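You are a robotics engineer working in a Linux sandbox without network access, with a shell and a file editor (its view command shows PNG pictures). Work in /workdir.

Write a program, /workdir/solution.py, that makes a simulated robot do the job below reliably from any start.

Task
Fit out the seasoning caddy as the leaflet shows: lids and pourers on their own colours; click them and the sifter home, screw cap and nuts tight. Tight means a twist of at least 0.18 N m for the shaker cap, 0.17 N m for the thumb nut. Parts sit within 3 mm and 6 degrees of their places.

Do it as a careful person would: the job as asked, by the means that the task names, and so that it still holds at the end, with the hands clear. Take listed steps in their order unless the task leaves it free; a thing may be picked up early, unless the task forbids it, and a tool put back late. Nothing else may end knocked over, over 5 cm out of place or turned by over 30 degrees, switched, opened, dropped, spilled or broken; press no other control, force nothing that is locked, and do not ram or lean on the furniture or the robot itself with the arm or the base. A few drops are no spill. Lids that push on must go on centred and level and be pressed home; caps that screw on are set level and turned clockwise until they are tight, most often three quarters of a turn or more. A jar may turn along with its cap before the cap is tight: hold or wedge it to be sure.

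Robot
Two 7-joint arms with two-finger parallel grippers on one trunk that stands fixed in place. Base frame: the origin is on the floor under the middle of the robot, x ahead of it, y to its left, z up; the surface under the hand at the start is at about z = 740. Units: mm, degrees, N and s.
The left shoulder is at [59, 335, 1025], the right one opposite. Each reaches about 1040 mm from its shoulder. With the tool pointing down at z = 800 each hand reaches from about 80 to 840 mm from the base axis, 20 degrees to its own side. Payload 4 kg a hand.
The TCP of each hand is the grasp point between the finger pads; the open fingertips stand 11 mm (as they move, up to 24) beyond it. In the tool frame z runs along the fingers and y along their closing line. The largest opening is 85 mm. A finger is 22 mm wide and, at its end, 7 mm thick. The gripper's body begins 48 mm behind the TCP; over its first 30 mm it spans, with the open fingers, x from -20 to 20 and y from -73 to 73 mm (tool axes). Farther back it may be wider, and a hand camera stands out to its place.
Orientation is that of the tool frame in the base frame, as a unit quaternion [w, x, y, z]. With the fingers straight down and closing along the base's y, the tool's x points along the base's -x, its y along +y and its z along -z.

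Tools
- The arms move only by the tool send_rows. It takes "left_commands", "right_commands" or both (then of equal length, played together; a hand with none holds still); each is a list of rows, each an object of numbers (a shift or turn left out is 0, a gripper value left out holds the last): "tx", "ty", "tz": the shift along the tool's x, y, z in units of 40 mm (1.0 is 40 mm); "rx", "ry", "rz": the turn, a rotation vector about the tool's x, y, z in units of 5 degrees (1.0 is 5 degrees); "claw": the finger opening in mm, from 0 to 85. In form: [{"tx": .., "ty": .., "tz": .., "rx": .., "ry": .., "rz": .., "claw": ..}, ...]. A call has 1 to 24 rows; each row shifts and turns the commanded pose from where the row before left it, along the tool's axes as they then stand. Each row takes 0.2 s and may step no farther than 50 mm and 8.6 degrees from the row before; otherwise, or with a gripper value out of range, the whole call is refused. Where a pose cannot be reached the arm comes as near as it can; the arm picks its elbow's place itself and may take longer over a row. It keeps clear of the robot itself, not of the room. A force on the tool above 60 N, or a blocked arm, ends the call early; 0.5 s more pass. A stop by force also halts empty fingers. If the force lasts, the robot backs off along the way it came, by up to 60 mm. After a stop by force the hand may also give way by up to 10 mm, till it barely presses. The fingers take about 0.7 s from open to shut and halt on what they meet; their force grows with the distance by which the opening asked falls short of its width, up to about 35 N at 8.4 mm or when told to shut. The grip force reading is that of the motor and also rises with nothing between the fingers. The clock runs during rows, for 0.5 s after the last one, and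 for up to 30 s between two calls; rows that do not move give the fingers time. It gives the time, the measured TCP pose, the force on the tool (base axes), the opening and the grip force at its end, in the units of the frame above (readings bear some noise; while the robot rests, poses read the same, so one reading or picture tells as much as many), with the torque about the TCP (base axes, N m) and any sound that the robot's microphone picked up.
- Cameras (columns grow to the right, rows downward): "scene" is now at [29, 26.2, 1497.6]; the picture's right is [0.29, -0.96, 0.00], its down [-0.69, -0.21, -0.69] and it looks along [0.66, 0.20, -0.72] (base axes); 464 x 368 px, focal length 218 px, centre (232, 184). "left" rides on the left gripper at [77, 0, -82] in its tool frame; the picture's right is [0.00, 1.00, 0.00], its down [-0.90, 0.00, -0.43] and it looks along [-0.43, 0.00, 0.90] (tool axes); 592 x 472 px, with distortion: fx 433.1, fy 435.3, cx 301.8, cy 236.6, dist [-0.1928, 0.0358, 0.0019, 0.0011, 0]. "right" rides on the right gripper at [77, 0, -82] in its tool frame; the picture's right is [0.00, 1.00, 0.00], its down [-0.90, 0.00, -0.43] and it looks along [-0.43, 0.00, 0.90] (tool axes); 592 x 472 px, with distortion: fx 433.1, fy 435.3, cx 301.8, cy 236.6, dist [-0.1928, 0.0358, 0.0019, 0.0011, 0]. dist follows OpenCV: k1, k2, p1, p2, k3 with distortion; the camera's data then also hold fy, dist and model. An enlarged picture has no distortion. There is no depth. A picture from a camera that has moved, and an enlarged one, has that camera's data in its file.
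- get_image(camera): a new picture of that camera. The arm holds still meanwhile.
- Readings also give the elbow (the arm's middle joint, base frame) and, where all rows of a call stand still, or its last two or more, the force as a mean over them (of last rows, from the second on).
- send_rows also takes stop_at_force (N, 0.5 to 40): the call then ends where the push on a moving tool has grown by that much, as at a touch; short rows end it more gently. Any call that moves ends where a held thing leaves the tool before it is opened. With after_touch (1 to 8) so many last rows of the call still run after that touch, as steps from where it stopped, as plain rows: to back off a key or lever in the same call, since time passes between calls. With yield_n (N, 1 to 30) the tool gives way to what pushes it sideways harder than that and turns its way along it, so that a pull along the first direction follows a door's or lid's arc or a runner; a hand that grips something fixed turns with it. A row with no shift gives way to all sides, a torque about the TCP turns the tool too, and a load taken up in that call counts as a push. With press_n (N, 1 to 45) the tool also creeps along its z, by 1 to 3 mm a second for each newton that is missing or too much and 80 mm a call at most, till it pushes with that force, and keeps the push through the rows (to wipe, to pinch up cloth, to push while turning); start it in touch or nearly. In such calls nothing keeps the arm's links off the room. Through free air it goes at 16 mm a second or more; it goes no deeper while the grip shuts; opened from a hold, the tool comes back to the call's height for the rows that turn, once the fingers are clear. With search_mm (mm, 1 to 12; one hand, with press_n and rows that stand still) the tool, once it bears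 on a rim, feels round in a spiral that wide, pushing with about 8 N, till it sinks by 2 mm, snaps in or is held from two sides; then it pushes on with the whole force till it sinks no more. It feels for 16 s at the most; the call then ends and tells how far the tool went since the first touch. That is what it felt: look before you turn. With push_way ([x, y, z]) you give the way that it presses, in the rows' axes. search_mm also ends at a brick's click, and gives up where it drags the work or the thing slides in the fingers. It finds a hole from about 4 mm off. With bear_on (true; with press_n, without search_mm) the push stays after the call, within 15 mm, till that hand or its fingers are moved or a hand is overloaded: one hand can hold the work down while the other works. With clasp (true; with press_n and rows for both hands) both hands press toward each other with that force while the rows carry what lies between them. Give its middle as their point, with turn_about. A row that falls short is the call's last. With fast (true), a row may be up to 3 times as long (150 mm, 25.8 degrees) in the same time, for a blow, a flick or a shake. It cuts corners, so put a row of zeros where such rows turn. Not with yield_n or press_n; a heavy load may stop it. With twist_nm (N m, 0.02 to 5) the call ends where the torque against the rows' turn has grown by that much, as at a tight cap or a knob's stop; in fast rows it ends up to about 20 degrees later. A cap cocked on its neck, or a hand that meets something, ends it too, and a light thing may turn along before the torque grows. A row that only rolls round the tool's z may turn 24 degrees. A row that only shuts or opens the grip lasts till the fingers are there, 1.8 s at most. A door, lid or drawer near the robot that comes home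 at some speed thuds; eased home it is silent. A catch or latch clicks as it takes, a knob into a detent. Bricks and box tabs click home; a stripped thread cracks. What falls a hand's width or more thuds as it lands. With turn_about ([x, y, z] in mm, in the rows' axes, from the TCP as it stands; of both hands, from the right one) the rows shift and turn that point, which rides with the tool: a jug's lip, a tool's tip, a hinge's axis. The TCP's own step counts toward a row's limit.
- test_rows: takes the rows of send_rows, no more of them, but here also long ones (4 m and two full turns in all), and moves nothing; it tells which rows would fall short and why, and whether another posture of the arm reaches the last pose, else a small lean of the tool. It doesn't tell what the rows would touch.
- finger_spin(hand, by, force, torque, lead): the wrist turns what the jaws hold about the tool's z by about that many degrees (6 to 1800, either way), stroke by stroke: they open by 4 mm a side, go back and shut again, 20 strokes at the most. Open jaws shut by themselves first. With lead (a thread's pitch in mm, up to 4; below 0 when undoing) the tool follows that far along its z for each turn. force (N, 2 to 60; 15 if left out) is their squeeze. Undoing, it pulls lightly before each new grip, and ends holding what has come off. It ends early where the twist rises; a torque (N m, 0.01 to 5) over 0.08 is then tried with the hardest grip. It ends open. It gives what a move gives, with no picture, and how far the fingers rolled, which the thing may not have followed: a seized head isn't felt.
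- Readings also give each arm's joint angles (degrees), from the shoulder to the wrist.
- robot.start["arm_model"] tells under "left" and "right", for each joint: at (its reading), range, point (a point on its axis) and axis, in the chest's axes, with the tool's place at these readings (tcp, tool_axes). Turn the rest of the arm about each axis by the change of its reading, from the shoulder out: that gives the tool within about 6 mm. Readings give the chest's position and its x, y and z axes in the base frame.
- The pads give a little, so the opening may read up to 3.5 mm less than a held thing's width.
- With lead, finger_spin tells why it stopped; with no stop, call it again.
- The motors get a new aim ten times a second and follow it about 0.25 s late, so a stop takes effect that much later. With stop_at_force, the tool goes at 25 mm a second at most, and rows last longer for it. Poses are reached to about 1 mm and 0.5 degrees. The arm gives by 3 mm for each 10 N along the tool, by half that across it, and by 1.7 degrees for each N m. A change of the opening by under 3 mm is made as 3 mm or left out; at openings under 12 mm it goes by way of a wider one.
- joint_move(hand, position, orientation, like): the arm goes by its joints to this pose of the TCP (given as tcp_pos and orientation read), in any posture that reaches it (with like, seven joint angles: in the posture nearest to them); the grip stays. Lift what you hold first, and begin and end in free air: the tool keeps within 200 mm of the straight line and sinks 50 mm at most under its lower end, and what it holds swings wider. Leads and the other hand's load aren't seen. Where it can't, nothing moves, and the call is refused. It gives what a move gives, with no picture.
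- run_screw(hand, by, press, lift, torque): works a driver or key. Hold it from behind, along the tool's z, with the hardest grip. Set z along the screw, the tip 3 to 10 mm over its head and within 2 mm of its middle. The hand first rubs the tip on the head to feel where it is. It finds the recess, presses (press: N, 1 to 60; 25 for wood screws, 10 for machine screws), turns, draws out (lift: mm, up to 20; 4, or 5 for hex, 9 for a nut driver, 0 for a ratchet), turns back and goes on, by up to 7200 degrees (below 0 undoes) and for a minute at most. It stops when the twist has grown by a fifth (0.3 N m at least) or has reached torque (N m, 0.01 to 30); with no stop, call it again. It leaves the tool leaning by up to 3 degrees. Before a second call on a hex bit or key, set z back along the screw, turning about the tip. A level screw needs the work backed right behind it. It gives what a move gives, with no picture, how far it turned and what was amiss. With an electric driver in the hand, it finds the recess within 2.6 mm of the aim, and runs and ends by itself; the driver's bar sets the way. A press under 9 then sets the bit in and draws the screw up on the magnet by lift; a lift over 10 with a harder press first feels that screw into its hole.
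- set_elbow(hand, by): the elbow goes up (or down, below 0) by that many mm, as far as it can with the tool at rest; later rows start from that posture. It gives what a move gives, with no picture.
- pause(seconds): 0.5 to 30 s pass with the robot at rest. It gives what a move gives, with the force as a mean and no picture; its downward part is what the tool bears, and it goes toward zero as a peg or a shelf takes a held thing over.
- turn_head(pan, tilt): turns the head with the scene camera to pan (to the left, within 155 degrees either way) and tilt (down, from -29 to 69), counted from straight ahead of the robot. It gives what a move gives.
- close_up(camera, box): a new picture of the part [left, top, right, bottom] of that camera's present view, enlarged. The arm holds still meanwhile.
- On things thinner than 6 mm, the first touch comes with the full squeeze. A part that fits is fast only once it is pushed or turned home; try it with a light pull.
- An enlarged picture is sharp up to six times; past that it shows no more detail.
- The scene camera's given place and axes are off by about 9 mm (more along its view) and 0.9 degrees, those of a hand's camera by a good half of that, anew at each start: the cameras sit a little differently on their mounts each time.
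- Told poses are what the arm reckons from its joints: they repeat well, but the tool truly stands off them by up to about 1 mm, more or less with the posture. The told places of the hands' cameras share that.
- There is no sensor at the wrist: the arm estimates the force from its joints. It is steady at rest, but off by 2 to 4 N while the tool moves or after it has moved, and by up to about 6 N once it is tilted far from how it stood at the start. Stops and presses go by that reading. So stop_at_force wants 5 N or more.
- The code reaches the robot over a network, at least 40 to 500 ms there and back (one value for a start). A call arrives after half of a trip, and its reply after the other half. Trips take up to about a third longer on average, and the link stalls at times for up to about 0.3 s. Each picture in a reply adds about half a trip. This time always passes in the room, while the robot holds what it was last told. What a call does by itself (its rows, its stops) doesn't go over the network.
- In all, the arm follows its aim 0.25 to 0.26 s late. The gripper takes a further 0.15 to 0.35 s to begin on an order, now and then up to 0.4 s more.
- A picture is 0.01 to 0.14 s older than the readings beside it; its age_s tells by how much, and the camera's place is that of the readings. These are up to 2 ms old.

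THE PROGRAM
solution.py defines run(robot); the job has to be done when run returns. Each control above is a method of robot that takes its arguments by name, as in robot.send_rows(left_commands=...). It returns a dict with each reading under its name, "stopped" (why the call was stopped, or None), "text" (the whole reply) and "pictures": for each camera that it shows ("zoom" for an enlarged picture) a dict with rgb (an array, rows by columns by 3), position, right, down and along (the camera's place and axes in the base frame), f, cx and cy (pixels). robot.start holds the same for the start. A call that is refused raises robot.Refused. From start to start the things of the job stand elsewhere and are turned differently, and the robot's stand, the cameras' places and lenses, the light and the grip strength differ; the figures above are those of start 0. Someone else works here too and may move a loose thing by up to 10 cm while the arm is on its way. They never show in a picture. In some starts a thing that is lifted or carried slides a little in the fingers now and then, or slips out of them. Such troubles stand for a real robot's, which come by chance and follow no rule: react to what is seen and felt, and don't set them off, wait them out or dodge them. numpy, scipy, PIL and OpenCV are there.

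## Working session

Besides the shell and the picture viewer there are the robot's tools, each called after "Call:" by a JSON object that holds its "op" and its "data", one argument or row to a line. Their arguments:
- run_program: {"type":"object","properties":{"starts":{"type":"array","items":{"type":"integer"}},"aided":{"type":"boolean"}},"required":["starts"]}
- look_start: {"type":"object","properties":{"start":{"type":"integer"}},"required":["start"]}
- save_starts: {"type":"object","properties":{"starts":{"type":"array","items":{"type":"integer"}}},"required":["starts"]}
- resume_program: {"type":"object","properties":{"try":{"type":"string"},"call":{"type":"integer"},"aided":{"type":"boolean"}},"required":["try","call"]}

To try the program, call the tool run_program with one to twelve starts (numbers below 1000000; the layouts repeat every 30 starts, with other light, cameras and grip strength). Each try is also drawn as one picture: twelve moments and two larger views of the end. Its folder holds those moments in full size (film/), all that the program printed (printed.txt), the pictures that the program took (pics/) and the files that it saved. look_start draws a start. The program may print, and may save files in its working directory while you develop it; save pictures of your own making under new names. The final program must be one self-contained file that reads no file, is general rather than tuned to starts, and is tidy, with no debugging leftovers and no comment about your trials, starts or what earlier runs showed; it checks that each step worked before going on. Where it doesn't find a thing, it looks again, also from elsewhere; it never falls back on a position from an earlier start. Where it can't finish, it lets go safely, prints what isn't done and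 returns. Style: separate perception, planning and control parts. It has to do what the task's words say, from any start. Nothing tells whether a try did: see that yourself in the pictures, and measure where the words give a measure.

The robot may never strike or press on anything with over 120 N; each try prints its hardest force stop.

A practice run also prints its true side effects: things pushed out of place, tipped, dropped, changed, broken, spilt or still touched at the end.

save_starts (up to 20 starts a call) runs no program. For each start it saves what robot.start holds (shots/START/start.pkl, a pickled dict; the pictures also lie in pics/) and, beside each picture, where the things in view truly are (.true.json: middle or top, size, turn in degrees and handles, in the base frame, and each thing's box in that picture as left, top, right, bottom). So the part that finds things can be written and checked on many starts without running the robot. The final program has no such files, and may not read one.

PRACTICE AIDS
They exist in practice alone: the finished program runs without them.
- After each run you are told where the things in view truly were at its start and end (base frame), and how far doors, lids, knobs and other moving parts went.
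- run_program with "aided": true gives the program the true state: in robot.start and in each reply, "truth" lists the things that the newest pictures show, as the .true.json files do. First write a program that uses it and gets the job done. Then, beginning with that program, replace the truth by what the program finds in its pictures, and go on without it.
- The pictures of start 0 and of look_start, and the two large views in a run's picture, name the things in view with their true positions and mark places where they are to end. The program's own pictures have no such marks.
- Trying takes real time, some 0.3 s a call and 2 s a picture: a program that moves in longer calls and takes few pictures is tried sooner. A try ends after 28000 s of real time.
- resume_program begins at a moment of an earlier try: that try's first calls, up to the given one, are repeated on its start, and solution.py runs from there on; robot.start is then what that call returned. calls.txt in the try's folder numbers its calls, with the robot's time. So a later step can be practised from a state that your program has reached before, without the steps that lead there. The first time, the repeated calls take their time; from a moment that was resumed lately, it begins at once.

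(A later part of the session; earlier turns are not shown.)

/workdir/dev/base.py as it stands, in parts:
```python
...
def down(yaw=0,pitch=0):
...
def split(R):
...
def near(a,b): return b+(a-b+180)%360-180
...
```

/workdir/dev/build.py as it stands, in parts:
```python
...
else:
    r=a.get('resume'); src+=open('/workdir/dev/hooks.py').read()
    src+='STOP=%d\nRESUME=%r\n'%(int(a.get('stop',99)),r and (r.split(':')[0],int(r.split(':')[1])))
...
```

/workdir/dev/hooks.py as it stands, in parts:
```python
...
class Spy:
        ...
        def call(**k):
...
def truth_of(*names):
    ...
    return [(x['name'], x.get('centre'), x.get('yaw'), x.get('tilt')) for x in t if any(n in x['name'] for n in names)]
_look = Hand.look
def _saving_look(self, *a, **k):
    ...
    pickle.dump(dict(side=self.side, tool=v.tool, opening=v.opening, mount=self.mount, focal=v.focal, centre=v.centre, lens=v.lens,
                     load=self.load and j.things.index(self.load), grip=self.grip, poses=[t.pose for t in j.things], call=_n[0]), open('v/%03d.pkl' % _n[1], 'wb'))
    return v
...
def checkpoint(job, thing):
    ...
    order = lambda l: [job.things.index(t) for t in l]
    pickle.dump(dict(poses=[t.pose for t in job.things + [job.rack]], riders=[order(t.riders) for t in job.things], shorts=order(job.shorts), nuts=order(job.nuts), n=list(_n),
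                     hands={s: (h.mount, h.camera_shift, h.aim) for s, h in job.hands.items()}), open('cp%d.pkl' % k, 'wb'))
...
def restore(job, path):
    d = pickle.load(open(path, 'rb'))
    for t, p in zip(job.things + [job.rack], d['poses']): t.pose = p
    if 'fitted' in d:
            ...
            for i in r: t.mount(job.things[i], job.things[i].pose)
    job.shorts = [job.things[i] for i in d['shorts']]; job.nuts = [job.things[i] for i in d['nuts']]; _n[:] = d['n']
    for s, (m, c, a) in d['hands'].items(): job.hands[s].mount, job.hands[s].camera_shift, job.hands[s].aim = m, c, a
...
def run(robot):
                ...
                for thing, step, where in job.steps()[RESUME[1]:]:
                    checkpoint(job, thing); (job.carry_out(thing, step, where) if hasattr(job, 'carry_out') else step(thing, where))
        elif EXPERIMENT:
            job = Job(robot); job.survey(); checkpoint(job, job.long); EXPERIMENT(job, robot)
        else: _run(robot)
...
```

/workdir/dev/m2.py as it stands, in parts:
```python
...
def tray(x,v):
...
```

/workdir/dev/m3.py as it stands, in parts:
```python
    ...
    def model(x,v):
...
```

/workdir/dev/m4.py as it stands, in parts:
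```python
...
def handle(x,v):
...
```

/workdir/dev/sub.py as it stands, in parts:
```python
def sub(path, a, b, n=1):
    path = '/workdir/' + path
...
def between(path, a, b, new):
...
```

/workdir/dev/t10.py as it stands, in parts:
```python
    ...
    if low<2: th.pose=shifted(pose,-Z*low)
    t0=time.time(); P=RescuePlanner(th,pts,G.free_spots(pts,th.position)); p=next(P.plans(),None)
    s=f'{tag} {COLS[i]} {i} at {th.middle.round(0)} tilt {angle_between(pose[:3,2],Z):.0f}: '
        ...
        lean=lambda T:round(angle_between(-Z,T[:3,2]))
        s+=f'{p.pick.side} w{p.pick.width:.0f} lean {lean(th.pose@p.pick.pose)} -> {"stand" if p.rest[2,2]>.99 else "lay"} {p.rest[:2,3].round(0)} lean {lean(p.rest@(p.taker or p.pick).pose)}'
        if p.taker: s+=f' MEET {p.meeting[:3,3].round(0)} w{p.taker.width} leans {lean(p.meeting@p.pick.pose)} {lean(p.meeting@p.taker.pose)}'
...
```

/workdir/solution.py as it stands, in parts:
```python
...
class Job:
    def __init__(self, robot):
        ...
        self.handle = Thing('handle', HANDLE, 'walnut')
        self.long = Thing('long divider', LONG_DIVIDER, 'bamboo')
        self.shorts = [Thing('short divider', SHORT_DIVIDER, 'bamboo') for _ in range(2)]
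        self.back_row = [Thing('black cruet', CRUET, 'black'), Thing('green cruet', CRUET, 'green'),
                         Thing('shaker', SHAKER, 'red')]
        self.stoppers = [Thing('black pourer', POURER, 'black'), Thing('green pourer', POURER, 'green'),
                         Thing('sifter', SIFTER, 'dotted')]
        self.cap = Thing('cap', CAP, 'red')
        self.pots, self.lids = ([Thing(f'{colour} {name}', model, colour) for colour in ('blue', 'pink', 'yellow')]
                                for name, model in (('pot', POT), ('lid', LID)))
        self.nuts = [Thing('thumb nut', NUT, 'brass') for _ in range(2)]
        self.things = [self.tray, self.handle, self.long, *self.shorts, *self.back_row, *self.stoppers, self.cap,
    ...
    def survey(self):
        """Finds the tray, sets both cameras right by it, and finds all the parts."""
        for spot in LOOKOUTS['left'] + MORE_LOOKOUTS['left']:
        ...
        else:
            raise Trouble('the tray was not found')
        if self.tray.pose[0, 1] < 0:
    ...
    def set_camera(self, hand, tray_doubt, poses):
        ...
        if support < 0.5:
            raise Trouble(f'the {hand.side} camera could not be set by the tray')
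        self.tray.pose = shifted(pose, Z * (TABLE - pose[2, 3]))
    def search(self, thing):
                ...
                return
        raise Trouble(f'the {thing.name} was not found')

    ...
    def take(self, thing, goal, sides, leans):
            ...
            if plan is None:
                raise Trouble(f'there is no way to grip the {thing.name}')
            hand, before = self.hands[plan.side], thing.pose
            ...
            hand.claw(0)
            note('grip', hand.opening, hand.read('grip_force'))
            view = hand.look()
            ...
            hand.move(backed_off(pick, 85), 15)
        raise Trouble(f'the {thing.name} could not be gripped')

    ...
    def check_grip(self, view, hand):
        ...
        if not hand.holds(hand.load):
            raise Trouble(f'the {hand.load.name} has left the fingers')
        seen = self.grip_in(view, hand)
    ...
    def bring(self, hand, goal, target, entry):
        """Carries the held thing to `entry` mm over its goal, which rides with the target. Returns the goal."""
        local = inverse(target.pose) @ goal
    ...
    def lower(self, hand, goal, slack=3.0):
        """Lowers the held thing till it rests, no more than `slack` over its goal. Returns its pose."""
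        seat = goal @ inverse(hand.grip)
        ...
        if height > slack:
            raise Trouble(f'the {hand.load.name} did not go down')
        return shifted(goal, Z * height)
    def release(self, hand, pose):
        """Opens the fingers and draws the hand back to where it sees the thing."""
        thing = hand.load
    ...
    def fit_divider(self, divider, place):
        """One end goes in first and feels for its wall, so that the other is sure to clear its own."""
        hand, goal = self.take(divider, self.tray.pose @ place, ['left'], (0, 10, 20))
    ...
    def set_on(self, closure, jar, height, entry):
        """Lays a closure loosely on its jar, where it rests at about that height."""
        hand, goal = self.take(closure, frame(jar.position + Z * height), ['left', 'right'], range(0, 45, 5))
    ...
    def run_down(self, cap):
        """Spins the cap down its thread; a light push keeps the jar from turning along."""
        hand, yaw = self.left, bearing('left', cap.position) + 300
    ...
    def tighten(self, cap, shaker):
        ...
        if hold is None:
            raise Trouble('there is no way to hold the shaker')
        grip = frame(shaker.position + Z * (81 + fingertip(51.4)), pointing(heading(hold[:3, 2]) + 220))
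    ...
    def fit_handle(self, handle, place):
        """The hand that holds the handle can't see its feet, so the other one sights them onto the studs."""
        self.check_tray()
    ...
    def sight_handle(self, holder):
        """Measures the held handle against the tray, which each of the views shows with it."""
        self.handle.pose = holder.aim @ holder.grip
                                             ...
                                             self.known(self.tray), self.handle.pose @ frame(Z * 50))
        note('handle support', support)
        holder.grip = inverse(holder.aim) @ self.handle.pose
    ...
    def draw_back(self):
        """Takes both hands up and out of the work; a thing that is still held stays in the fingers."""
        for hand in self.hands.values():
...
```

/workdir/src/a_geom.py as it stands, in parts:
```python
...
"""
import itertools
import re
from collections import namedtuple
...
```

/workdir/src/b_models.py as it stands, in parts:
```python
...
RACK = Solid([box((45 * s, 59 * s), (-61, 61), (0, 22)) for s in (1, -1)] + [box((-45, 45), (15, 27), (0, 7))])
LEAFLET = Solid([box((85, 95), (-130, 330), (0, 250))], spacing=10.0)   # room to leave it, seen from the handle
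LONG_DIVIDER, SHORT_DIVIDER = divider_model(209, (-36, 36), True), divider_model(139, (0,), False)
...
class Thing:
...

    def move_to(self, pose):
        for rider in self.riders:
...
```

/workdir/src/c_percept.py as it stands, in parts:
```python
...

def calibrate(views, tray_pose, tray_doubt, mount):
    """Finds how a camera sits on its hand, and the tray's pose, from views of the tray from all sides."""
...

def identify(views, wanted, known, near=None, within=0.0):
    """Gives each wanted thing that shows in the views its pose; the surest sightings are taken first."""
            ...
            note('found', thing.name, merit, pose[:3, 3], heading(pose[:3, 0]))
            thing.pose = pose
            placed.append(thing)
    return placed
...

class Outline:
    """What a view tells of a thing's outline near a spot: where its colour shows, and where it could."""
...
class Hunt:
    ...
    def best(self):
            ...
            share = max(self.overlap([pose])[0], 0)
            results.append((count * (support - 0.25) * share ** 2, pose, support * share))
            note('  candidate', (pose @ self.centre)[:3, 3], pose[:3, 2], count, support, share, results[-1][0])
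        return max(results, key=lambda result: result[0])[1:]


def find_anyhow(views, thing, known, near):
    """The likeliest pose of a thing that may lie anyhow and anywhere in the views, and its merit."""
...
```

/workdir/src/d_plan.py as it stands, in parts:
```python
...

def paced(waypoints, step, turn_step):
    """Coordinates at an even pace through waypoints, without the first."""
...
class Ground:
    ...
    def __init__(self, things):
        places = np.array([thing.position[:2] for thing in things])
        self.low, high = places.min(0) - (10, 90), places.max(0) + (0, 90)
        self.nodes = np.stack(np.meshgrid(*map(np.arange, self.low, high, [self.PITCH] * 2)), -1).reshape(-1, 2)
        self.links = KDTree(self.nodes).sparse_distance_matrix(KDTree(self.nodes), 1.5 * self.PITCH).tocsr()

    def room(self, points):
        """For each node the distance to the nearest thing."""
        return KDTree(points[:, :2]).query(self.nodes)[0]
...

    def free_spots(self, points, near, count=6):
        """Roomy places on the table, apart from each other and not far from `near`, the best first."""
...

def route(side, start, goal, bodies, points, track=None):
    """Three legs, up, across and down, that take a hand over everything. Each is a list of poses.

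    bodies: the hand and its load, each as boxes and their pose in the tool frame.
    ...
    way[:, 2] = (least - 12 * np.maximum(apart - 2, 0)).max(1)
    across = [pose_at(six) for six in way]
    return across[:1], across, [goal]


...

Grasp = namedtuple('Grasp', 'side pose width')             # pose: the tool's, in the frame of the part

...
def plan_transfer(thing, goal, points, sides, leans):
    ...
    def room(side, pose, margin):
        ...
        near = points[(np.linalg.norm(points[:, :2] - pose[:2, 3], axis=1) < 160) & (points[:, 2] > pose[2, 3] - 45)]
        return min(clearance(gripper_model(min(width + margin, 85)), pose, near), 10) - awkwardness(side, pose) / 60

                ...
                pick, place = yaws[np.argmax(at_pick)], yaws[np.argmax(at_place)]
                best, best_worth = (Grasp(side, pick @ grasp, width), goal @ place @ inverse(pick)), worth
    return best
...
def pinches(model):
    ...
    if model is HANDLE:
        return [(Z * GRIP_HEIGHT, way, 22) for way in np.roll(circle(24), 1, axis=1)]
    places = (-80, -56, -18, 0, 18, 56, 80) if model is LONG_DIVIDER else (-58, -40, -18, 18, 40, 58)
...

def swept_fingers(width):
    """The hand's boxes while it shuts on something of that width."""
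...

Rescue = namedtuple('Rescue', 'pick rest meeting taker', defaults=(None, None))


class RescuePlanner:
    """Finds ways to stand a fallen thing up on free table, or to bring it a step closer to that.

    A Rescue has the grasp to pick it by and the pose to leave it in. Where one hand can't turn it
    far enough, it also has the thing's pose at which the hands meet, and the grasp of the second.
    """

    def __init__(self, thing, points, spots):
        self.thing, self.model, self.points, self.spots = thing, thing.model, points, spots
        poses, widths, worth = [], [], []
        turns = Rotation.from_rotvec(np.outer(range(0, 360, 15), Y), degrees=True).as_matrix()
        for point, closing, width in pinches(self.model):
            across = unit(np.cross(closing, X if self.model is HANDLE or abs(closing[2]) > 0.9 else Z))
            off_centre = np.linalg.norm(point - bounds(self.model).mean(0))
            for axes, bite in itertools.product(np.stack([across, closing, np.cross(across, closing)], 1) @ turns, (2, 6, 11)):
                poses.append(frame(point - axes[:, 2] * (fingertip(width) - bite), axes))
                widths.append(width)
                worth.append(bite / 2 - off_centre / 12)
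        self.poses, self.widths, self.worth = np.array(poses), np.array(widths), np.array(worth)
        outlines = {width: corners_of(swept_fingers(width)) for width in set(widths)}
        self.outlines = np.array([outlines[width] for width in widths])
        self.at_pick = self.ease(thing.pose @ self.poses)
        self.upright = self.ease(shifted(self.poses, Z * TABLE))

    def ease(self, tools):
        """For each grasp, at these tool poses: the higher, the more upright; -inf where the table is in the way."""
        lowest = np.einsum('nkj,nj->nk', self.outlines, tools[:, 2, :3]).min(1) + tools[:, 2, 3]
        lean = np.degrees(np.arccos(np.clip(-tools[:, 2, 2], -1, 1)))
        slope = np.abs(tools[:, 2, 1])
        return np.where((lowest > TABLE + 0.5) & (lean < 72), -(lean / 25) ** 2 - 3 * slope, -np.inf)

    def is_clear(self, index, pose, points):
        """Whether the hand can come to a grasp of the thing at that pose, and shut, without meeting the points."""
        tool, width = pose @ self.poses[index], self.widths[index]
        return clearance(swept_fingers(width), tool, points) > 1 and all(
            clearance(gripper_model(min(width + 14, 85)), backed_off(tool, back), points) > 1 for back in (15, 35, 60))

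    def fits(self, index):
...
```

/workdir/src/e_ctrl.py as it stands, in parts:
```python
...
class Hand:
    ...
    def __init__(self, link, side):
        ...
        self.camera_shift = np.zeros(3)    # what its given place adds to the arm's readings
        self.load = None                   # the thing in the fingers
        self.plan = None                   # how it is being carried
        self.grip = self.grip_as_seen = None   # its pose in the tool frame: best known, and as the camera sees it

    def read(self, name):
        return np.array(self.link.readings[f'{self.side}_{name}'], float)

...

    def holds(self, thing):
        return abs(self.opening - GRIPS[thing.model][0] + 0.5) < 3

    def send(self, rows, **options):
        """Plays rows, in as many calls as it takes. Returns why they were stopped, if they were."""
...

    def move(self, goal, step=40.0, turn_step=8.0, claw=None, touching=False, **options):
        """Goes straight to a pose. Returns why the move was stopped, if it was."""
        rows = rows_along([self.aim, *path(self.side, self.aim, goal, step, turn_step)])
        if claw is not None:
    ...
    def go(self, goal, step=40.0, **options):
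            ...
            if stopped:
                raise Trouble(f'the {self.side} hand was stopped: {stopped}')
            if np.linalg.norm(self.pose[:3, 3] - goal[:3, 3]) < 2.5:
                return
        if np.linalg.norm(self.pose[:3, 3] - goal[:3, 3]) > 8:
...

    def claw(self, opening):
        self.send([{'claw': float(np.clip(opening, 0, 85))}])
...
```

View /workdir/tmp/a.png

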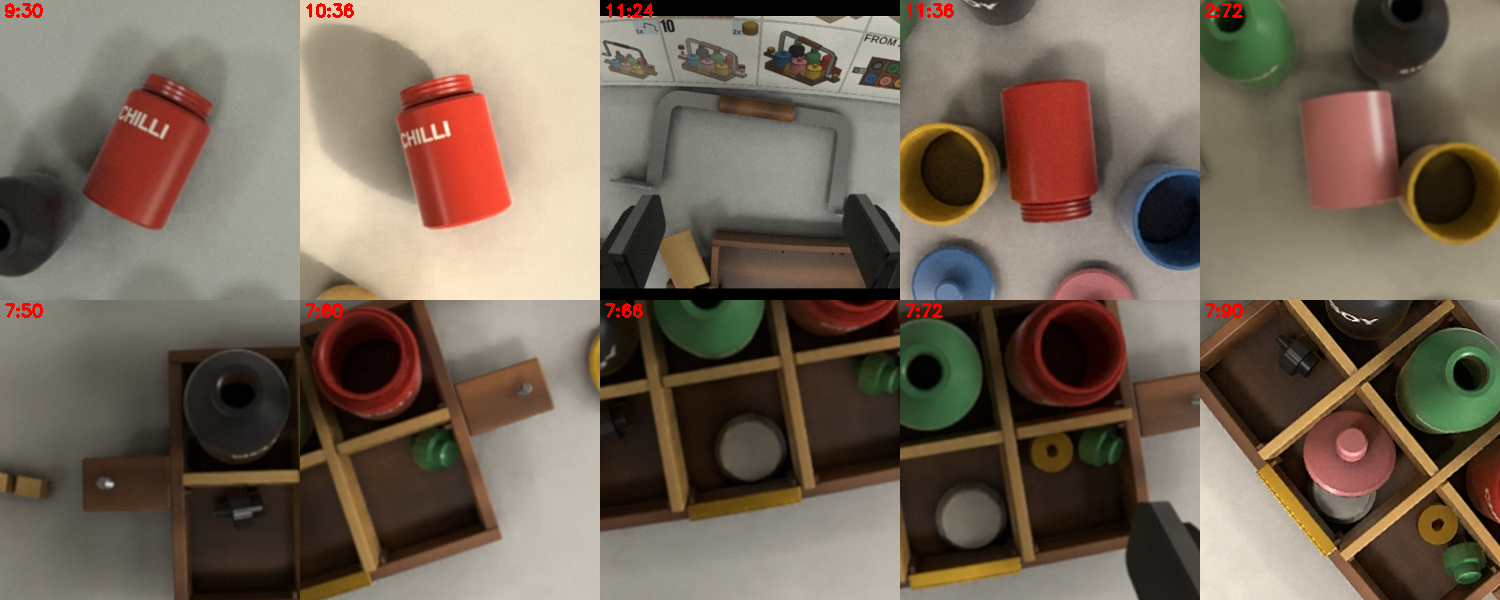

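```bash
cd /workdir; python3 - <<'E'
exec(open('/workdir/dev/sub.py').read())
f='src/d_plan.py'
sub('src/a_geom.py','import itertools\n','import functools\nimport itertools\n')
between(f,'    def free_spots(','def route(','''    def free_spots(self, points, near, side):
        """Roomy places, apart from each other and not far from `near`, for that hand and the left one."""
        worth = np.minimum(self.room(points), 100) - np.linalg.norm(self.nodes - near[:2], axis=1) / 12
        worth[self.nodes[:, 0] < self.low[0] + 40] = -np.inf
        for shoulder, reach in ((SHOULDER['left'], 740), (SHOULDER[side], 740 if side == 'left' else 700)):
            worth[np.linalg.norm(self.nodes - shoulder[:2], axis=1) > reach] = -np.inf
        spots = []
        while len(spots) < 6 and np.isfinite(worth.max()):
            spots.append(np.array([*self.nodes[worth.argmax()], TABLE]))
            worth[np.linalg.norm(self.nodes - spots[-1][:2], axis=1) < 70] = -np.inf
        return spots


''')
sub(f,"Grasp = namedtuple('Grasp', 'side pose width')             # pose: the tool's, in the frame of the part",
 "# the hand, the tool's pose in the part's frame, the part's width there, and the opening to come with\nGrasp = namedtuple('Grasp', 'side pose width opening')")
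sub(f,"Grasp(side, pick @ grasp, width)","Grasp(side, pick @ grasp, width, width + 16)")
sub(f,"gripper_model(min(width + margin, 85))","gripper_model(width + margin)")
sub(f,"        return [(Z * GRIP_HEIGHT, way, 22) for way in np.roll(circle(24), 1, axis=1)]",
"""        legs = [((111.5 * end, 0, 60), X * sign, 18) for end, sign in SIDES]
        return legs + [(Z * GRIP_HEIGHT, way, 22) for way in np.roll(circle(24), 1, axis=1)]""")
between(f,'def swept_fingers(',None,'''Rescue = namedtuple('Rescue', 'pick rest meeting taker', defaults=(None, None))


class RescuePlanner:
    """Finds ways to stand a fallen thing up on free table, or to bring it a step closer to that.

    A Rescue has the grasp to pick it by and the pose to leave it in. Where one hand can't turn it
    far enough, it also has the thing's pose at which the hands meet, and the grasp of the second.
    play: by how much the fingers come wider than the thing.
    """

    def __init__(self, thing, points, ground, play):
        self.thing, self.model, self.points, self.play = thing, thing.model, points, play
        self.spots = {side: ground.free_spots(points, thing.position, side) for side in SHOULDER}
        self.grasps, worth = [], []
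        turns = Rotation.from_rotvec(np.outer(range(0, 360, 15), Y), degrees=True).as_matrix()
        for point, closing, width in pinches(self.model):
            across = unit(np.cross(closing, np.roll(closing, 1) if width in (18, 42, 64) else X if width == 22 else Z))
            off_centre = np.linalg.norm(point - bounds(self.model).mean(0))
            for axes, bite in itertools.product(np.stack([across, closing, np.cross(across, closing)], 1) @ turns, (2, 6, 11)):
                self.grasps.append(Grasp(None, frame(point - axes[:, 2] * (fingertip(width) - bite), axes), width, width + play))
                worth.append(bite / 2 - off_centre / 12)
        self.poses, self.worth = np.array([grasp.pose for grasp in self.grasps]), np.array(worth)
        outlines = {width: corners_of(self.sweep(width)) for width in {grasp.width for grasp in self.grasps}}
        self.outlines = np.array([outlines[grasp.width] for grasp in self.grasps])
        self.upright = self.ease(shifted(self.poses, Z * TABLE))
        self.standing_rest, self.can_pick = functools.cache(self.standing_rest), functools.cache(self.can_pick)

    def sweep(self, width):
        """The hand's boxes while it shuts on something of that width."""
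        return np.vstack([gripper_model(width + 1)[4:], gripper_model(width + self.play)])

    def ease(self, tools):
        """For each grasp, at these tool poses: the higher, the more upright; -inf where the table is in the way."""
        lowest = np.einsum('nkj,nj->nk', self.outlines, tools[:, 2, :3]).min(1) + tools[:, 2, 3]
        lean = np.degrees(np.arccos(np.clip(-tools[:, 2, 2], -1, 1)))
        return np.where((lowest > TABLE + 0.5) & (lean < 72), -(lean / 25) ** 2 - 3 * np.abs(tools[:, 2, 1]), -np.inf)

    def is_clear(self, grasp, pose, points):
        """Whether the hand can come to a grasp of the thing at that pose, and shut, without meeting the points."""
        tool, least = pose @ grasp.pose, self.play / 3 - 3.5
        return clearance(self.sweep(grasp.width), tool, points) > least and all(
            clearance(gripper_model(grasp.opening), backed_off(tool, back), points) > least for back in (15, 35, 60))

    def fits(self, grasp):
        """Whether a grasp touches the thing with the pads alone."""
        return clearance(gripper_model(grasp.width + 2), grasp.pose, self.model.cloud) > 0.3 and all(
            clearance(gripper_model(grasp.opening), backed_off(grasp.pose, back), self.model.cloud) > 1 for back in (8, 20, 40))

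    def can_pick(self, index):
        return self.fits(self.grasps[index]) and self.is_clear(self.grasps[index], self.thing.pose, self.points)

    def ranked(self, ease):
        order = np.argsort(-(self.worth + ease))
        return order[np.isfinite(ease[order])]

    def picks(self, ease):
        """The grasps that the thing can be picked by, in the order of their worth with that ease."""
        first = nearest_side(self.thing.position)
        for index in self.ranked(self.ease(self.thing.pose @ self.poses) + ease):
            for side in (first, OTHER[first]):
                if can_work_at(side, self.thing.pose @ self.poses[index]) and self.can_pick(index):
                    yield index, self.grasps[index]._replace(side=side)

    def rest(self, index, side, attitudes):
        """A pose on a free spot, in the first of the attitudes that suits, that a hand can leave the thing in."""
        grasp, middle = self.grasps[index], bounds(self.model).mean(0)
        for axes, spot in itertools.product(attitudes, self.spots[side]):
            axes = rotation(Z * bearing(side, spot)) @ axes
            pose = frame(spot - (axes @ middle) * (1, 1, 0) - Z * (self.model.cloud @ axes[2]).min(), axes)
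            if can_work_at(side, pose @ grasp.pose) and clearance(bounds(self.model)[None], pose, self.points) > 15:
                if self.is_clear(grasp, pose, self.points):
                    return pose
        return None

    def standing_rest(self, index, side):
        """A place to stand the thing up in, with the last joint near its middle if that can be."""
        spot = np.array([600, SHOULDER[side][1], TABLE])
        yaws = sorted(range(0, 360, 20), key=lambda yaw: awkwardness(side, standing(spot, yaw) @ self.poses[index]))
        return self.rest(index, side, [rotation(Z * yaw) for yaw in yaws])

    def stand_up(self):
        for index, grasp in itertools.islice(self.picks(self.upright), 40):
            rest = self.standing_rest(index, grasp.side)
            if rest is not None:
                yield Rescue(grasp, rest)

    def lay_down(self):
        """Ways to lay the thing on its side, with its top toward the shoulder as far as that can be."""
        ups = unit(-self.poses[:, :3, 2] * ((1, 1, 0) if isinstance(self.model, Lathe) else Y) + 1e-6 * Y)
        lying = np.stack([np.tile(-Z, (len(ups), 1)), np.cross(ups, -Z), ups], 1)
        tools = self.poses.copy()
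        tools[:, :3] = lying @ self.poses[:, :3]
        tools[:, 2, 3] += TABLE + self.model.cloud[:, 1].max()
        for yaws in ((0, -25, 25), (-60, 60, -100, 100, -140, 140, 180)):
            for index, grasp in itertools.islice(self.picks(self.ease(tools)), 30):
                rest = self.rest(index, grasp.side, [rotation(Z * yaw) @ lying[index] for yaw in yaws])
                if rest is not None:
                    yield Rescue(grasp, rest)

    def hand_over(self):
        from_above = np.where(self.poses[:, 2, 2] < -0.95, self.upright, -np.inf)
        takers = [index for index in self.ranked(from_above)[:80] if self.fits(self.grasps[index])]
        for _, grasp in itertools.islice(self.picks(0), 30):
            giver = apply(grasp.pose, np.vstack([box_points(corners, 7) for corners in self.sweep(grasp.width)]))
            for index in takers:
                taker = self.grasps[index]._replace(side=OTHER[grasp.side])
                if all(clearance(self.sweep(taker.width), backed_off(taker.pose, back), giver) > 6 for back in (0, 25, 60)):
                    meeting, rest = self.meeting(grasp, taker), self.standing_rest(index, taker.side)
                    if meeting is not None and rest is not None:
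                        yield Rescue(grasp, rest, meeting, taker)
                        break

    def meeting(self, *grasps):
        """The thing's pose in the air at which both hands reach their grasps, each from its own side."""
        left, right = (grasp.pose for grasp in sorted(grasps, key=lambda grasp: grasp.side))
        level = frame(axes=rotation(swing(right[:3, 2] - left[:3, 2], Y))) @ frame(-bounds(self.model).mean(0))
        options = []
        for roll in range(0, 360, 15):
            pose = frame((540, 0, TABLE + 200), rotation(Y * roll)) @ level
            tools = [(grasp.side, backed_off(pose @ grasp.pose, back)) for grasp in grasps for back in (0, 70)]
            if all(tool[2, 2] < 0.1 and reaches(side, tool) for side, tool in tools):
                options.append((max(awkwardness(side, tool) + 200 * tool[2, 2] for side, tool in tools), pose, tools))
        if not options:
            return None
        _, pose, tools = min(options, key=lambda option: option[0])
        bodies = [(gripper_model(85), tool) for _, tool in tools] + [(bounds(self.model)[None], pose)]
        return shifted(pose, Z * max(lift_needed(*body, self.points, 30) for body in bodies))

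    def plans(self):
        """A few plans of each kind, the simplest kind first."""
        kinds = [self.stand_up, self.lay_down, self.hand_over]
        if self.model in (LID, SIFTER, LONG_DIVIDER, SHORT_DIVIDER):
            kinds = [self.stand_up, self.hand_over, self.lay_down]
        for kind in kinds:
            yield from itertools.islice(kind(), 6)


''')
sub(f,"np.roll(closing, 1) if width in (18, 42, 64) else X if width == 22 else Z))","np.eye(3)[np.argmin(np.abs(closing) + (0, 2e-3, 1e-3 if self.model is HANDLE else -1e-3))]))")
sub(f,'''def paced(''','''def can_work_at(side, pose):
    """Whether a hand can come to a pose along its fingers, and lift something from there."""
    return all(reaches(side, at) for at in (pose, backed_off(pose, 70), shifted(pose, Z * 90)))


def paced(''')
sub('dev/t10.py',"P=RescuePlanner(th,pts,G.free_spots(pts,th.position)); p=next(P.plans(),None)","p=next(RescuePlanner(th,pts,G,14).plans(),None) or next(RescuePlanner(th,obstacle_points(known[:-1]),G,7).plans(),None)")
sub('dev/t10.py',"w{p.pick.width:.0f} lean","w{p.pick.width:.0f}+{p.pick.opening-p.pick.width:.0f} lean")
E
python3 dev/t10.py | grep -v 'tilt [0-3]:'
```

```text
2:18 black 8 at [651. 226. 761.] tilt 55: left w25+14 lean 25 -> stand [582. 678.] lean 30 0.2s
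2:24 green 9 at [632. 159. 760.] tilt 88: left w25+14 lean 2 -> lay [522.  16.] lean 0 0.1s
2:72 pink 13 at [724. -63. 768.] tilt 90: left w56+14 lean 40 -> lay [503. -29.] lean 30 2.7s
2:80 green 6 at [654. 144. 790.] tilt 64: right w54+14 lean 34 -> stand [507.   3.] lean 30 0.1s
2:86 black 5 at [697.  70. 768.] tilt 89: left w54+14 lean 44 -> stand [507.  18.] lean 45 0.1s
2:92 bamboo 4 at [629. 453. 792.] tilt 89: left w42+14 lean 1 -> stand [507.   3.] lean 0 MEET [536.  15. 805.] w6 leans 47 47 0.7s
9:18 bamboo 2 at [616. 251. 777.] tilt 90: left w42+14 lean 0 -> stand [ 490. -201.] lean 0 MEET [544.  15. 843.] w6 leans 47 47 0.5s
9:30 red 7 at [ 892. -180.  767.] tilt 90: right w54+14 lean 35 -> lay [ 523. -238.] lean 30 0.2s
10:18 bamboo 2 at [622. 246. 773.] tilt 91: right w42+14 lean 26 -> stand [562. 706.] lean 15 MEET [533. -14. 861.] w6 leans 47 47 11.1s
10:30 bamboo 4 at [559. 615. 755.] tilt 87: left w42+14 lean 7 -> stand [517.  31.] lean 15 MEET [533.  14. 832.] w6 leans 47 47 0.4s
10:36 red 7 at [ 874. -196.  767.] tilt 90: right w54+7 lean 30 -> stand [742. 346.] lean 0 MEET [535. -35. 832.] w54 leans 61 61 8.6s
10:42 black 8 at [524.   9. 756.] tilt 38: left w25+14 lean 23 -> stand [517.  16.] lean 15 0.0s
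11:18 bamboo 2 at [631. 329. 779.] tilt 90: left w42+14 lean 0 -> stand [625.  36.] lean 0 MEET [536.  15. 863.] w6 leans 47 47 0.9s
11:24 walnut 1 at [789. 259. 753.] tilt 92: left w18+14 lean 28 -> lay [535. 642.] lean 30 0.1s
11:30 bamboo 4 at [644. 668. 745.] tilt 90: left w42+14 lean 0 -> stand [520. -84.] lean 15 MEET [549.  14. 830.] w6 leans 47 47 0.4s
11:36 red 7 at [ 693. -173.  768.] tilt 92:  5.7s
11:42 black 8 at [445.  70. 757.] tilt 54: right w25+14 lean 24 -> stand [505.  21.] lean 30 0.0s
7:50 black 8 at [643. 325. 754.] tilt 69:  1.4s
7:60 green 9 at [583. 101. 755.] tilt 161:  6.0s
7:66 dotted 10 at [562. 195. 754.] tilt 170:  2.8s
7:72 brass 18 at [591. 138. 754.] tilt 176:  8.4s
7:78 red 11 at [567. 567. 759.] tilt 159: left w51+14 lean 39 -> lay [494. 596.] lean 30 0.0s
7:90 pink 16 at [585. 208. 769.] tilt 24: left w18+7 lean 6 -> stand [ 485. -115.] lean 30 8.2s
7:96 yellow 17 at [592. -64. 755.] tilt 140: right w56+14 lean 11 -> stand [545. -70.] lean 0 MEET [540. -12. 864.] w56 leans 68 68 0.3s
7:103 pink 13 at [567. 198. 807.] tilt 70: right w56+14 lean 26 -> stand [ 485. -190.] lean 45 0.2s
7:109 brass 19 at [702. 518. 752.] tilt 90: left w24+14 lean 0 -> lay [702. 623.] lean 0 0.0s
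```

```bash
cd /workdir; python3 - <<'E'
exec(open('/workdir/dev/sub.py').read())
f='src/d_plan.py'
sub(f,'''        self.low, high = places.min(0) - (10, 90), places.max(0) + (0, 90)
        self.nodes = np.stack(np.meshgrid(*map(np.arange, self.low, high, [self.PITCH] * 2)), -1).reshape(-1, 2)''',
'''        self.low, self.high = places.min(0) - (10, 90), places.max(0) + (0, 90)
        self.nodes = np.stack(np.meshgrid(*map(np.arange, self.low, self.high, [self.PITCH] * 2)), -1).reshape(-1, 2)''')
sub(f,'''    def room(self, points):
''','''    def contains(self, points, margin):
        return bool(((points[..., :2] > self.low - margin) & (points[..., :2] < self.high + margin)).all())

    def room(self, points):
''')
sub(f,"        self.thing, self.model, self.points, self.play = thing, thing.model, points, play\n","        self.thing, self.model, self.points, self.ground, self.play = thing, thing.model, points, ground, play\n")
sub(f,'''            if can_work_at(side, pose @ grasp.pose) and clearance(bounds(self.model)[None], pose, self.points) > 15:
                if self.is_clear(grasp, pose, self.points):
                    return pose''','''            if (can_work_at(side, pose @ grasp.pose) and self.ground.contains(apply(pose, corners_of(body)), 25)
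                    and clearance(body, pose, self.points) > 15 and self.is_clear(grasp, pose, self.points)):
                return pose''')
sub(f,"        grasp, middle = self.grasps[index], bounds(self.model).mean(0)\n","        grasp, body = self.grasps[index], bounds(self.model)[None]\n")
sub(f,"(axes @ middle) * (1, 1, 0)","(axes @ body[0].mean(0)) * (1, 1, 0)")
sub(f,'''    """Three legs, up, across and down, that take a hand over everything. Each is a list of poses.
''','''    """Poses that lead a hand over everything, from straight above the start to straight above the goal.
''')
sub(f,'''    across = [pose_at(six) for six in way]
    return across[:1], across, [goal]
''','''    return [pose_at(six) for six in way]
''')
sub('src/b_models.py',"(-130, 330)","(-100, 330)")
sub('src/b_models.py','''    def move_to(self, pose):''','''    def joined(self):
        """The riders that can't shift on this thing."""
        return [rider for rider in self.riders if self.model is not TRAY or rider.colour == 'bamboo']

    def move_to(self, pose):''')
f='src/c_percept.py'
sub(f,'''def calibrate(''','''def remeasure(thing, view, doubt, others):
    """A thing's pose after a slide on what it rests on, and the share of edges that bear it out."""
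    joined = thing.joined()
    model = Assembly([(part.model, inverse(thing.pose) @ part.pose) for part in [thing, *joined]])
    spin = 0 if isinstance(thing.model, Lathe) and thing.is_upright else doubt / 3
    return fit_pose(model, thing.pose, [view], (doubt, doubt, 0, 0, 0, spin),
                    [other for other in others if other not in joined], frame(thing.middle))


def grip_seen(view, model, grip):
    """A held part's pose in the tool frame. It stays as it was unless a slide fits the view clearly better."""
    closing = view.tool[:3, 1]
    across = unit(np.cross(closing, Z))
    about = frame(apply(view.tool, Z * (fingertip(view.opening) - 10)), np.stack([across, closing, np.cross(across, closing)], 1))
    (_, kept), (pose, slid) = (fit_pose(model, view.tool @ grip, [view], doubt, (), about)
                               for doubt in ((0.5, 0.3, 0.7, 0.2, 0.5, 0), (3, 0.3, 5, 0.2, 5, 0)))
    note('slide', kept, slid, (pose - view.tool @ grip)[:3, 3], rotation_vector((inverse(view.tool) @ pose)[:3, :3] @ grip[:3, :3].T))
    return inverse(view.tool) @ pose if slid > max(kept + 0.18, 0.5) else grip


def calibrate(''')
between(f,'def find_anyhow(',None,'''def settled(model, pose):
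    """A found pose, made exact where the part plainly stands, lies level or rests on the table."""
    middle, axes, up = bounds(model).mean(0), pose[:3, :3], pose[2, :3]
    is_round = isinstance(model, Lathe)
    for face in (Z, -Z, unit(up * (1, 1, 0)) if is_round else Y * np.sign(up[1])):
        if angle_between(face, up) < 6:
            axes = rotation(swing(axes @ face, Z)) @ axes
    if is_round:
        axes = rotation(Z * heading(axes[:, 2])) @ rotation(Y * angle_between(axes[:, 2], Z))
    pose = frame(apply(pose, middle) - axes @ middle, axes)
    gap = apply(pose, model.cloud)[:, 2].min() - TABLE
    return shifted(pose, -Z * gap) if gap < 3.5 else pose


def likely_spots(views, thing, known, near):
    """The clues of all views, without repeats; those that are close to `near` come earlier."""
    spots = []
    for rank in sorted([(index + np.linalg.norm((spot - near)[:2]) / 50, *spot) for view in views
                        for index, spot in enumerate(clues(view, thing, known))]):
        if all(np.linalg.norm(rank[1:] - spot) > 25 for spot in spots):
            spots.append(np.array(rank[1:]))
    return spots


def find_anyhow(views, thing, known, near):
    """The likeliest pose of a thing that may lie anyhow and anywhere in the views, and its merit."""
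    hunts = [Hunt(views, thing, known, spot) for spot in likely_spots(views, thing, known, near)[:8]]
    hunts.sort(key=lambda hunt: -hunt.overlap(hunt.first_guesses()[:1])[0])
    return max((hunt.best() for hunt in hunts[:3]), key=lambda result: result[1], default=(None, 0.0))


''')
sub(f,"            results.append((count * (support - 0.25) * share ** 2, pose, support * share))\n","            results.append((count * (support - 0.25) * share ** 2, settled(self.model, pose), support * share))\n")
sub(f,"            note('  candidate', (pose @ self.centre)[:3, 3], pose[:3, 2], count, support, share, results[-1][0])\n","")
sub(f,'''            thing.pose = pose
            placed.append(thing)''','''            thing.pose = like(thing, pose)
            placed.append(thing)''')
sub(f,'''def identify(''','''def like(thing, pose):
    """Of the poses that look the same as this upright one, that which is turned most like the thing was."""
    if thing.pose is None:
        return pose
    if isinstance(thing.model, Lathe):
        return frame(pose[:3, 3], thing.pose[:3, :3])
    return pose if pose[:3, 0] @ thing.pose[:3, 0] > 0 else pose @ standing((0, 0, 0), 180)


def identify(''')

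f='src/e_ctrl.py'
between(f,'        self.load = None  ','    def read(','''        self.load = None                   # the thing in the fingers
        self.grasp = self.grip = None      # how it was taken, and its pose in the tool frame as best known
        self.origin = None                 # a pose that it can be put back in
        self.turn = None                   # its planned turn against its goal, if it was taken for that

''')
between(f,'    def holds(','    def send(','''    def holds(self, grasp):
        return abs(self.opening - grasp.width + 0.5) < 3

    def take_on(self, thing, grasp, grip, origin):
        self.load, self.grasp, self.grip, self.origin, self.turn = thing, grasp, grip, origin, None

    def bodies(self, opening):
        """The hand and its load, each as boxes and their pose in the tool frame."""
        load = [(bounds(self.load.model)[None], self.grip)] if self.load else []
        return [(gripper_model(opening), np.eye(4)), *load]

    def can_follow(self, poses):
        """Asks the robot whether the arm would get through these poses."""
        rows = rows_along([self.aim, *path(self.side, [self.aim, *poses], 160, 40)])
        try:
            return 'every row is in reach' in self.link.call('test_rows', **{f'{self.side}_commands': rows})['text']
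        except Trouble:
            return False

''')
sub(f,'''    def move(self, goal, step=40.0, turn_step=8.0, claw=None, touching=False, **options):
        """Goes straight to a pose. Returns why the move was stopped, if it was."""
        rows = rows_along([self.aim, *path(self.side, self.aim, goal, step, turn_step)])''','''    def move(self, goal, step=40.0, turn_step=8.0, via=(), claw=None, touching=False, **options):
        """Goes to a pose, straight or through others. Returns why the move was stopped, if it was."""
        rows = rows_along([self.aim, *path(self.side, [self.aim, *via, goal], step, turn_step)])''')
between(f,'    def go(','    def claw(','''    def glide(self, goal, step=40.0, **options):
        """A move that nothing may stop."""
        stopped = self.move(goal, step, **options)
        if stopped:
            raise Trouble(f'the {self.side} hand was {stopped.split(";")[0]}')

    def go(self, goal, step=40.0, **options):
        """A move through free air, which has to arrive."""
        for _ in range(2):
            self.glide(goal, step, **options)
            if np.linalg.norm(self.pose[:3, 3] - goal[:3, 3]) < 2.5:
                return
        if np.linalg.norm(self.pose[:3, 3] - goal[:3, 3]) > 8:
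            raise Trouble(f'the {self.side} hand fell short of its goal')

''')
sub(f,'''            raise Trouble(f'the {self.side} hand was stopped: {stopped}')

    def pressing''','''            raise Trouble(f'the {self.side} hand was {stopped.split(";")[0]}')

    def wind_up(self, axis, angle, shut, opened, feeler):
        """A slow clockwise stroke and back, in which the fingers may slip. Returns the twist in its later part.

        feeler: the hand whose torque tells it. Single readings scatter, so several are averaged.
        """
        start, readings = self.aim, []
        for claw, shares in ((shut, np.linspace(0.15, 1, 7)), (opened, np.linspace(0.8, 0, 5))):
            self.claw(claw)
            for share in shares:
                self.glide(turned(start, -Z * angle * share, axis), touching=True)
                readings.append(feeler.twist_about(axis))
            note('  force', self.read('grip_force'), np.array(readings))
        return (np.mean(readings[2:7]) - np.mean(readings[7:])) * (1 if feeler is self else -1)

    def pressing''')
E
cat > src/f_job.py <<'E'
# ====================================================================== the job: getting about, finding, carrying

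LOOKOUTS = {'left': [(680, 200), (560, 500), (720, 500)], 'right': [(780, -130), (560, -130)]}
MORE_LOOKOUTS = {'left': [(500, 200), (580, 720), (760, 650)], 'right': [(560, -380), (780, -380), (520, 40)]}
PARKED = {'left': (430, 540, 1010), 'right': (430, -400, 1010)}


class Workplace:
    """The two hands and the things on the table: finds the things, picks them up and puts them down."""

    def __init__(self, robot):
        self.link = Link(robot)
        self.hands = {side: Hand(self.link, side) for side in ('left', 'right')}
        self.left, self.right = self.hands.values()
        self.tray, self.handle = Thing('tray', TRAY, 'walnut'), Thing('handle', HANDLE, 'walnut')
        self.long = Thing('long divider', LONG_DIVIDER, 'bamboo')
        self.shorts = [Thing('short divider', SHORT_DIVIDER, 'bamboo') for _ in range(2)]
        self.back_row = [Thing('black cruet', CRUET, 'black'), Thing('green cruet', CRUET, 'green'),
                         Thing('shaker', SHAKER, 'red')]
        self.stoppers = [Thing('black pourer', POURER, 'black'), Thing('green pourer', POURER, 'green'),
                         Thing('sifter', SIFTER, 'dotted')]
        self.cap = Thing('cap', CAP, 'red')
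        self.pots, self.lids = ([Thing(f'{colour} {name}', model, colour) for colour in ('blue', 'pink', 'yellow')]
                                for name, model in (('pot', POT), ('lid', LID)))
        self.nuts = [Thing('thumb nut', NUT, 'brass') for _ in range(2)]
        self.things = [self.tray, self.handle, self.long, *self.shorts, *self.back_row, *self.stoppers, self.cap,
                       *self.pots, *self.lids, *self.nuts]
        self.rack, self.leaflet = Thing('rack', RACK, 'bamboo'), Thing('leaflet', LEAFLET, 'printed')
        self.ground = None

    def known(self, *but):
        """The things whose places are known, but for these and those in the hands."""
        held = [hand.load for hand in self.hands.values()]
        return [thing for thing in [*self.things, self.rack, self.leaflet]
                if thing.pose is not None and not thing.is_lost and thing not in [*but, *held]]

    def obstacles(self, *but):
        return obstacle_points(self.known(*but))

    # ---------------------------------------------------------------- getting about

    def travel(self, hand, goal, opening=None):
        """Like fly, but the other hand makes room first."""
        other = self.hands[OTHER[hand.side]]
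        if other.load is None:
            self.park(other)
        self.fly(hand, goal, opening)

    def fly(self, hand, goal, opening=None):
        """Takes a hand over the things to a pose. A load is kept low, and over free table where that can be."""
        points, bodies = self.obstacles(), hand.bodies(max(hand.opening, opening or 0))
        way = route(hand.side, hand.aim, goal, bodies, points[::2])
        if hand.load:
            track = self.ground.track(*[(pose @ hand.grip)[:2, 3] for pose in (hand.aim, goal)], points[::4])
            low = route(hand.side, hand.aim, goal, bodies, points[::2], track)
            way = low if all(reaches(hand.side, pose) for pose in low) else way
            note('route', way is low, np.array([(pose @ hand.grip)[:3, 3] - Z * TABLE for pose in way[::5]]).round().astype(int).tolist())
        step = 25 if hand.load else 45
        if way[0][2, 3] > hand.aim[2, 3] + 1:
            hand.glide(way[0], step)
        hand.glide(way[-1], step, via=way[1:-1], claw=opening)
        if np.linalg.norm(hand.pose[:3, 3] - goal[:3, 3]) > 2.5:
            hand.go(goal, step)

    def park(self, hand):
        spot = np.array(PARKED[hand.side], float)
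        if np.linalg.norm(hand.pose[:3, 3] - spot) > 20:
            self.fly(hand, frame(spot, pointing(bearing(hand.side, spot) + 180, 10)))

    def look_down(self, hand, spot, height=440):
        self.travel(hand, camera_over(hand.side, spot, height), None if hand.load else 85)
        return hand.look()

    # ---------------------------------------------------------------- finding things

    def survey(self):
        """Finds the tray, sets both cameras right by it, and finds all the parts."""
        view = self.find_tray()
        middle = self.tray.position + Z * WALL
        ahead = bearing('left', middle)
        self.set_camera(self.left, (5, 5, 0.5, 0, 0, 1),
                        [frame(middle + Z * 135, pointing(ahead + yaw)) for yaw in (300, 210, 120, 30)]
                        + [camera_toward(middle, 280, pointing(ahead + 70, -20)), camera_over('left', middle, 330)])
        views = [view] + [self.look_down(self.left, spot) for spot in LOOKOUTS['left'][1:]]
        view.pose = view.tool @ CAMERA @ offset(self.left.mount)
        self.park(self.left)
        ahead = bearing('right', middle)
        self.set_camera(self.right, (0.7, 0.7, 0.5, 0, 0, 0.1),
                        [camera_toward(middle, 380, pointing(ahead - 35, -15)),
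                         camera_toward(middle, 260, pointing(ahead - 150, 35)),
                         camera_toward(middle, 400, pointing(ahead - 180, 50)),
                         camera_toward(middle, 260, pointing(ahead - 205, 40))])
        views += [self.look_down(self.right, spot) for spot in LOOKOUTS['right']]
        identify(views, [thing for thing in self.things if thing.pose is None], self.known())
        self.ground = Ground(self.known())
        for thing in self.things:
            if thing.pose is None:
                self.search(thing)
        self.ground = Ground(self.things)
        self.shorts.sort(key=lambda short: np.linalg.norm(short.position - self.long.position))
        along = np.cross(self.shorts[0].position - self.long.position, Z) @ self.shorts[0].pose[:3, 0]
        self.rack.pose = self.shorts[0].pose @ standing(-Z * RACK_FLOOR, 0 if along > 0 else 180)
        self.leaflet.pose = frame(self.handle.position)

    def find_tray(self):
        """Returns the view that showed it."""
        for side, spot in self.lookouts():
            view = self.look_down(self.hands[side], spot)
            if identify([view], [self.tray], self.known(self.tray)):
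                if not faces_front(view, self.tray.pose):
                    self.tray.pose = self.tray.pose @ standing((0, 0, 0), 180)
                return view
        raise Trouble('the tray was not found')

    def set_camera(self, hand, tray_doubt, poses):
        views, shifts = [], []
        for pose in poses:
            hand.move(pose, 45)
            views.append(hand.look())
            shifts.append(views[-1].tool[:3, 3] - hand.pose[:3, 3])
        hand.camera_shift = hand.camera_shift + np.mean(shifts, axis=0)
        for view in views:
            view.tool = shifted(view.tool, -np.mean(shifts, axis=0))
        pose = shifted(self.tray.pose, Z * (TABLE - self.tray.position[2]))
        for _ in range(3):
            hand.mount, found, support = calibrate(views, pose, tray_doubt, hand.mount)
            pose = found if hand is self.left else pose
        note('camera', hand.side, hand.mount, hand.camera_shift, found[:3, 3], heading(found[:3, 0]), support)
        if support < 0.5:
            raise Trouble(f'the {hand.side} camera could not be set by the tray')
        self.tray.pose = shifted(pose, Z * (TABLE - pose[2, 3]))

    def lookouts(self, near=None):
        """Places to look down from, each with its hand; from `near` outward, if that is given."""
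        spots = [(side, spot) for table in (LOOKOUTS, MORE_LOOKOUTS) for side in table for spot in table[side]]
        if near is None:
            return spots
        return [(nearest_side(near), near[:2]), *sorted(spots, key=lambda item: np.linalg.norm(item[1] - near[:2]))]

    def search(self, thing):
        """Looks for a thing where it was last, then from one lookout after another, and follows up each clue."""
        last, visited, best = None if thing.pose is None else thing.middle, [], (None, 0.18)
        for side, spot in self.lookouts(last):
            view = self.look_down(self.hands[side], spot)
            if last is None and identify([view], [thing], self.known()):
                return
            self.refresh(self.tray, view, 5.0)
            for clue in likely_spots([view], thing, self.known(thing), np.array([*spot, TABLE]) if last is None else last)[:3]:
                if self.ground.contains(clue, 120) and all(np.linalg.norm(clue - other) > 60 for other in visited):
                    visited.append(clue)
                    best = max(best, self.hunt(thing, clue), key=lambda result: result[1])
                if best[1] > 0.27:
                    break
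            if best[1] > 0.27 or len(visited) > 7:
                break
        if best[0] is None:
            raise Trouble(f'the {thing.name} was not found')
        thing.pose, thing.base, thing.is_lost = best[0], best[0][2, 3], False

    def hunt(self, thing, spot):
        """Looks at a spot from several sides. Returns the thing's likeliest pose there, and its merit."""
        hand, views = self.hands[nearest_side(spot)], []
        distance = 270 + np.ptp(thing.model.cloud, axis=0).max() / 3
        for pose in viewpoints(hand.side, spot, distance, self.known(thing)):
            self.travel(hand, pose, 85)
            views.append(hand.look())
        pose, merit = find_anyhow(views, thing, self.known(thing), spot)
        note('hunt', thing.name, spot, len(views), merit, *([] if pose is None else [pose[:3, 3], angle_between(pose[:3, 2], Z)]), truth_near(thing))
        return pose, merit

    def refresh(self, thing, view, doubt=3.0, least=0.35):
        """Measures anew where a resting thing is. Returns whether the view shows it there."""
        others = self.known(thing)
        for hand in self.hands.values():
            if hand.load not in (None, thing):
                hand.load.pose = hand.pose @ hand.grip
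                others.append(hand.load)
        pose, support = remeasure(thing, view, doubt, others)
        note('refresh', thing.name, pose[:3, 3] - thing.position, heading((pose @ inverse(thing.pose))[:3, 0]), support)
        if support < (0.5 if thing is self.tray else least):
            return False
        thing.move_to(pose)
        return True

    def check_tray(self):
        """Measures the tray from above, with a hand that holds something if there is one. Returns the view."""
        hand = self.right if self.right.load else self.left
        view = self.look_down(hand, self.tray.position, 400 if hand.load else 320)
        if not self.refresh(self.tray, view, 5.0) and not self.refresh(self.tray, view, 12.0):
            for pose in tray_guesses(view, self.tray):
                self.tray.move_to(pose)
                if self.refresh(self.tray, view, 5.0):
                    return self.look_down(hand, self.tray.position, 400 if hand.load else 320)
            raise Trouble('the tray is not where it was')
        return view

    # ---------------------------------------------------------------- taking and bringing

    def take(self, thing, goal, sides, leans):
        """Grips a thing in a way that suits its goal. Returns the hand and the goal, turned as planned."""
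        for hand in self.hands.values():
            if hand.load is thing:
                return hand, goal @ hand.turn
        for _ in range(8):
            was_sought = thing.is_lost
            if thing.is_lost:
                self.search(thing)
            plan = thing.is_upright and plan_transfer(thing, goal, self.obstacles(thing, self.leaflet), sides, leans)
            if not plan:
                self.rescue(thing)
            elif self.pick(thing, plan[0], was_sought):
                hand = self.hands[plan[0].side]
                hand.turn = inverse(goal) @ plan[1]
                return hand, plan[1]
        raise Trouble(f'the {thing.name} could not be gripped')

    def pick(self, thing, grasp, is_sure):
        """Comes to a thing, looks at it once more, grips and lifts it. Returns whether that worked."""
        hand, before, others = self.hands[grasp.side], thing.position, self.known(thing)
        note('pick', thing.name, grasp.side, grasp.width, coordinates(grasp.side, thing.pose @ grasp.pose))
        self.travel(hand, backed_off(thing.pose @ grasp.pose, 80), grasp.opening)
        view = hand.look()
        is_seen = thing.is_upright and identify([view], [thing], others, before, 25) or self.refresh(thing, view, 2.5)
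        thing.is_lost = not (is_seen or is_sure)
        if thing.is_lost or np.linalg.norm(thing.position - before) > 6:
            return False
        tool = thing.pose @ grasp.pose
        hand.go(backed_off(tool, 45))
        if not hand.move(tool, 6, stop_at_force=10) or np.linalg.norm(hand.pose[:3, 3] - tool[:3, 3]) < 3:
            hand.claw(0)
            note('grip', hand.opening, hand.read('grip_force'))
            if hand.holds(grasp):
                view = hand.look()
                self.refresh(thing, view, 1.5, 0.45)
                hand.take_on(thing, grasp, inverse(view.tool) @ thing.pose, thing.pose)
                note('held', (hand.grip @ grasp.pose)[:3, 3])
                hand.go(shifted(hand.aim, Z * 25), 8)
                return True
            hand.claw(grasp.opening)
        hand.move(backed_off(tool, 80), 15)
        thing.is_lost = True
        return False

    def check_grip(self, hand, view):
        if not hand.holds(hand.grasp):
            raise Trouble(f'the {hand.load.name} has left the fingers')
        hand.grip = grip_seen(view, hand.load.model, hand.grip)

    def bring(self, hand, goal, target, entry):
        """Carries the held thing to `entry` mm over its goal, which rides with the target. Returns the goal."""
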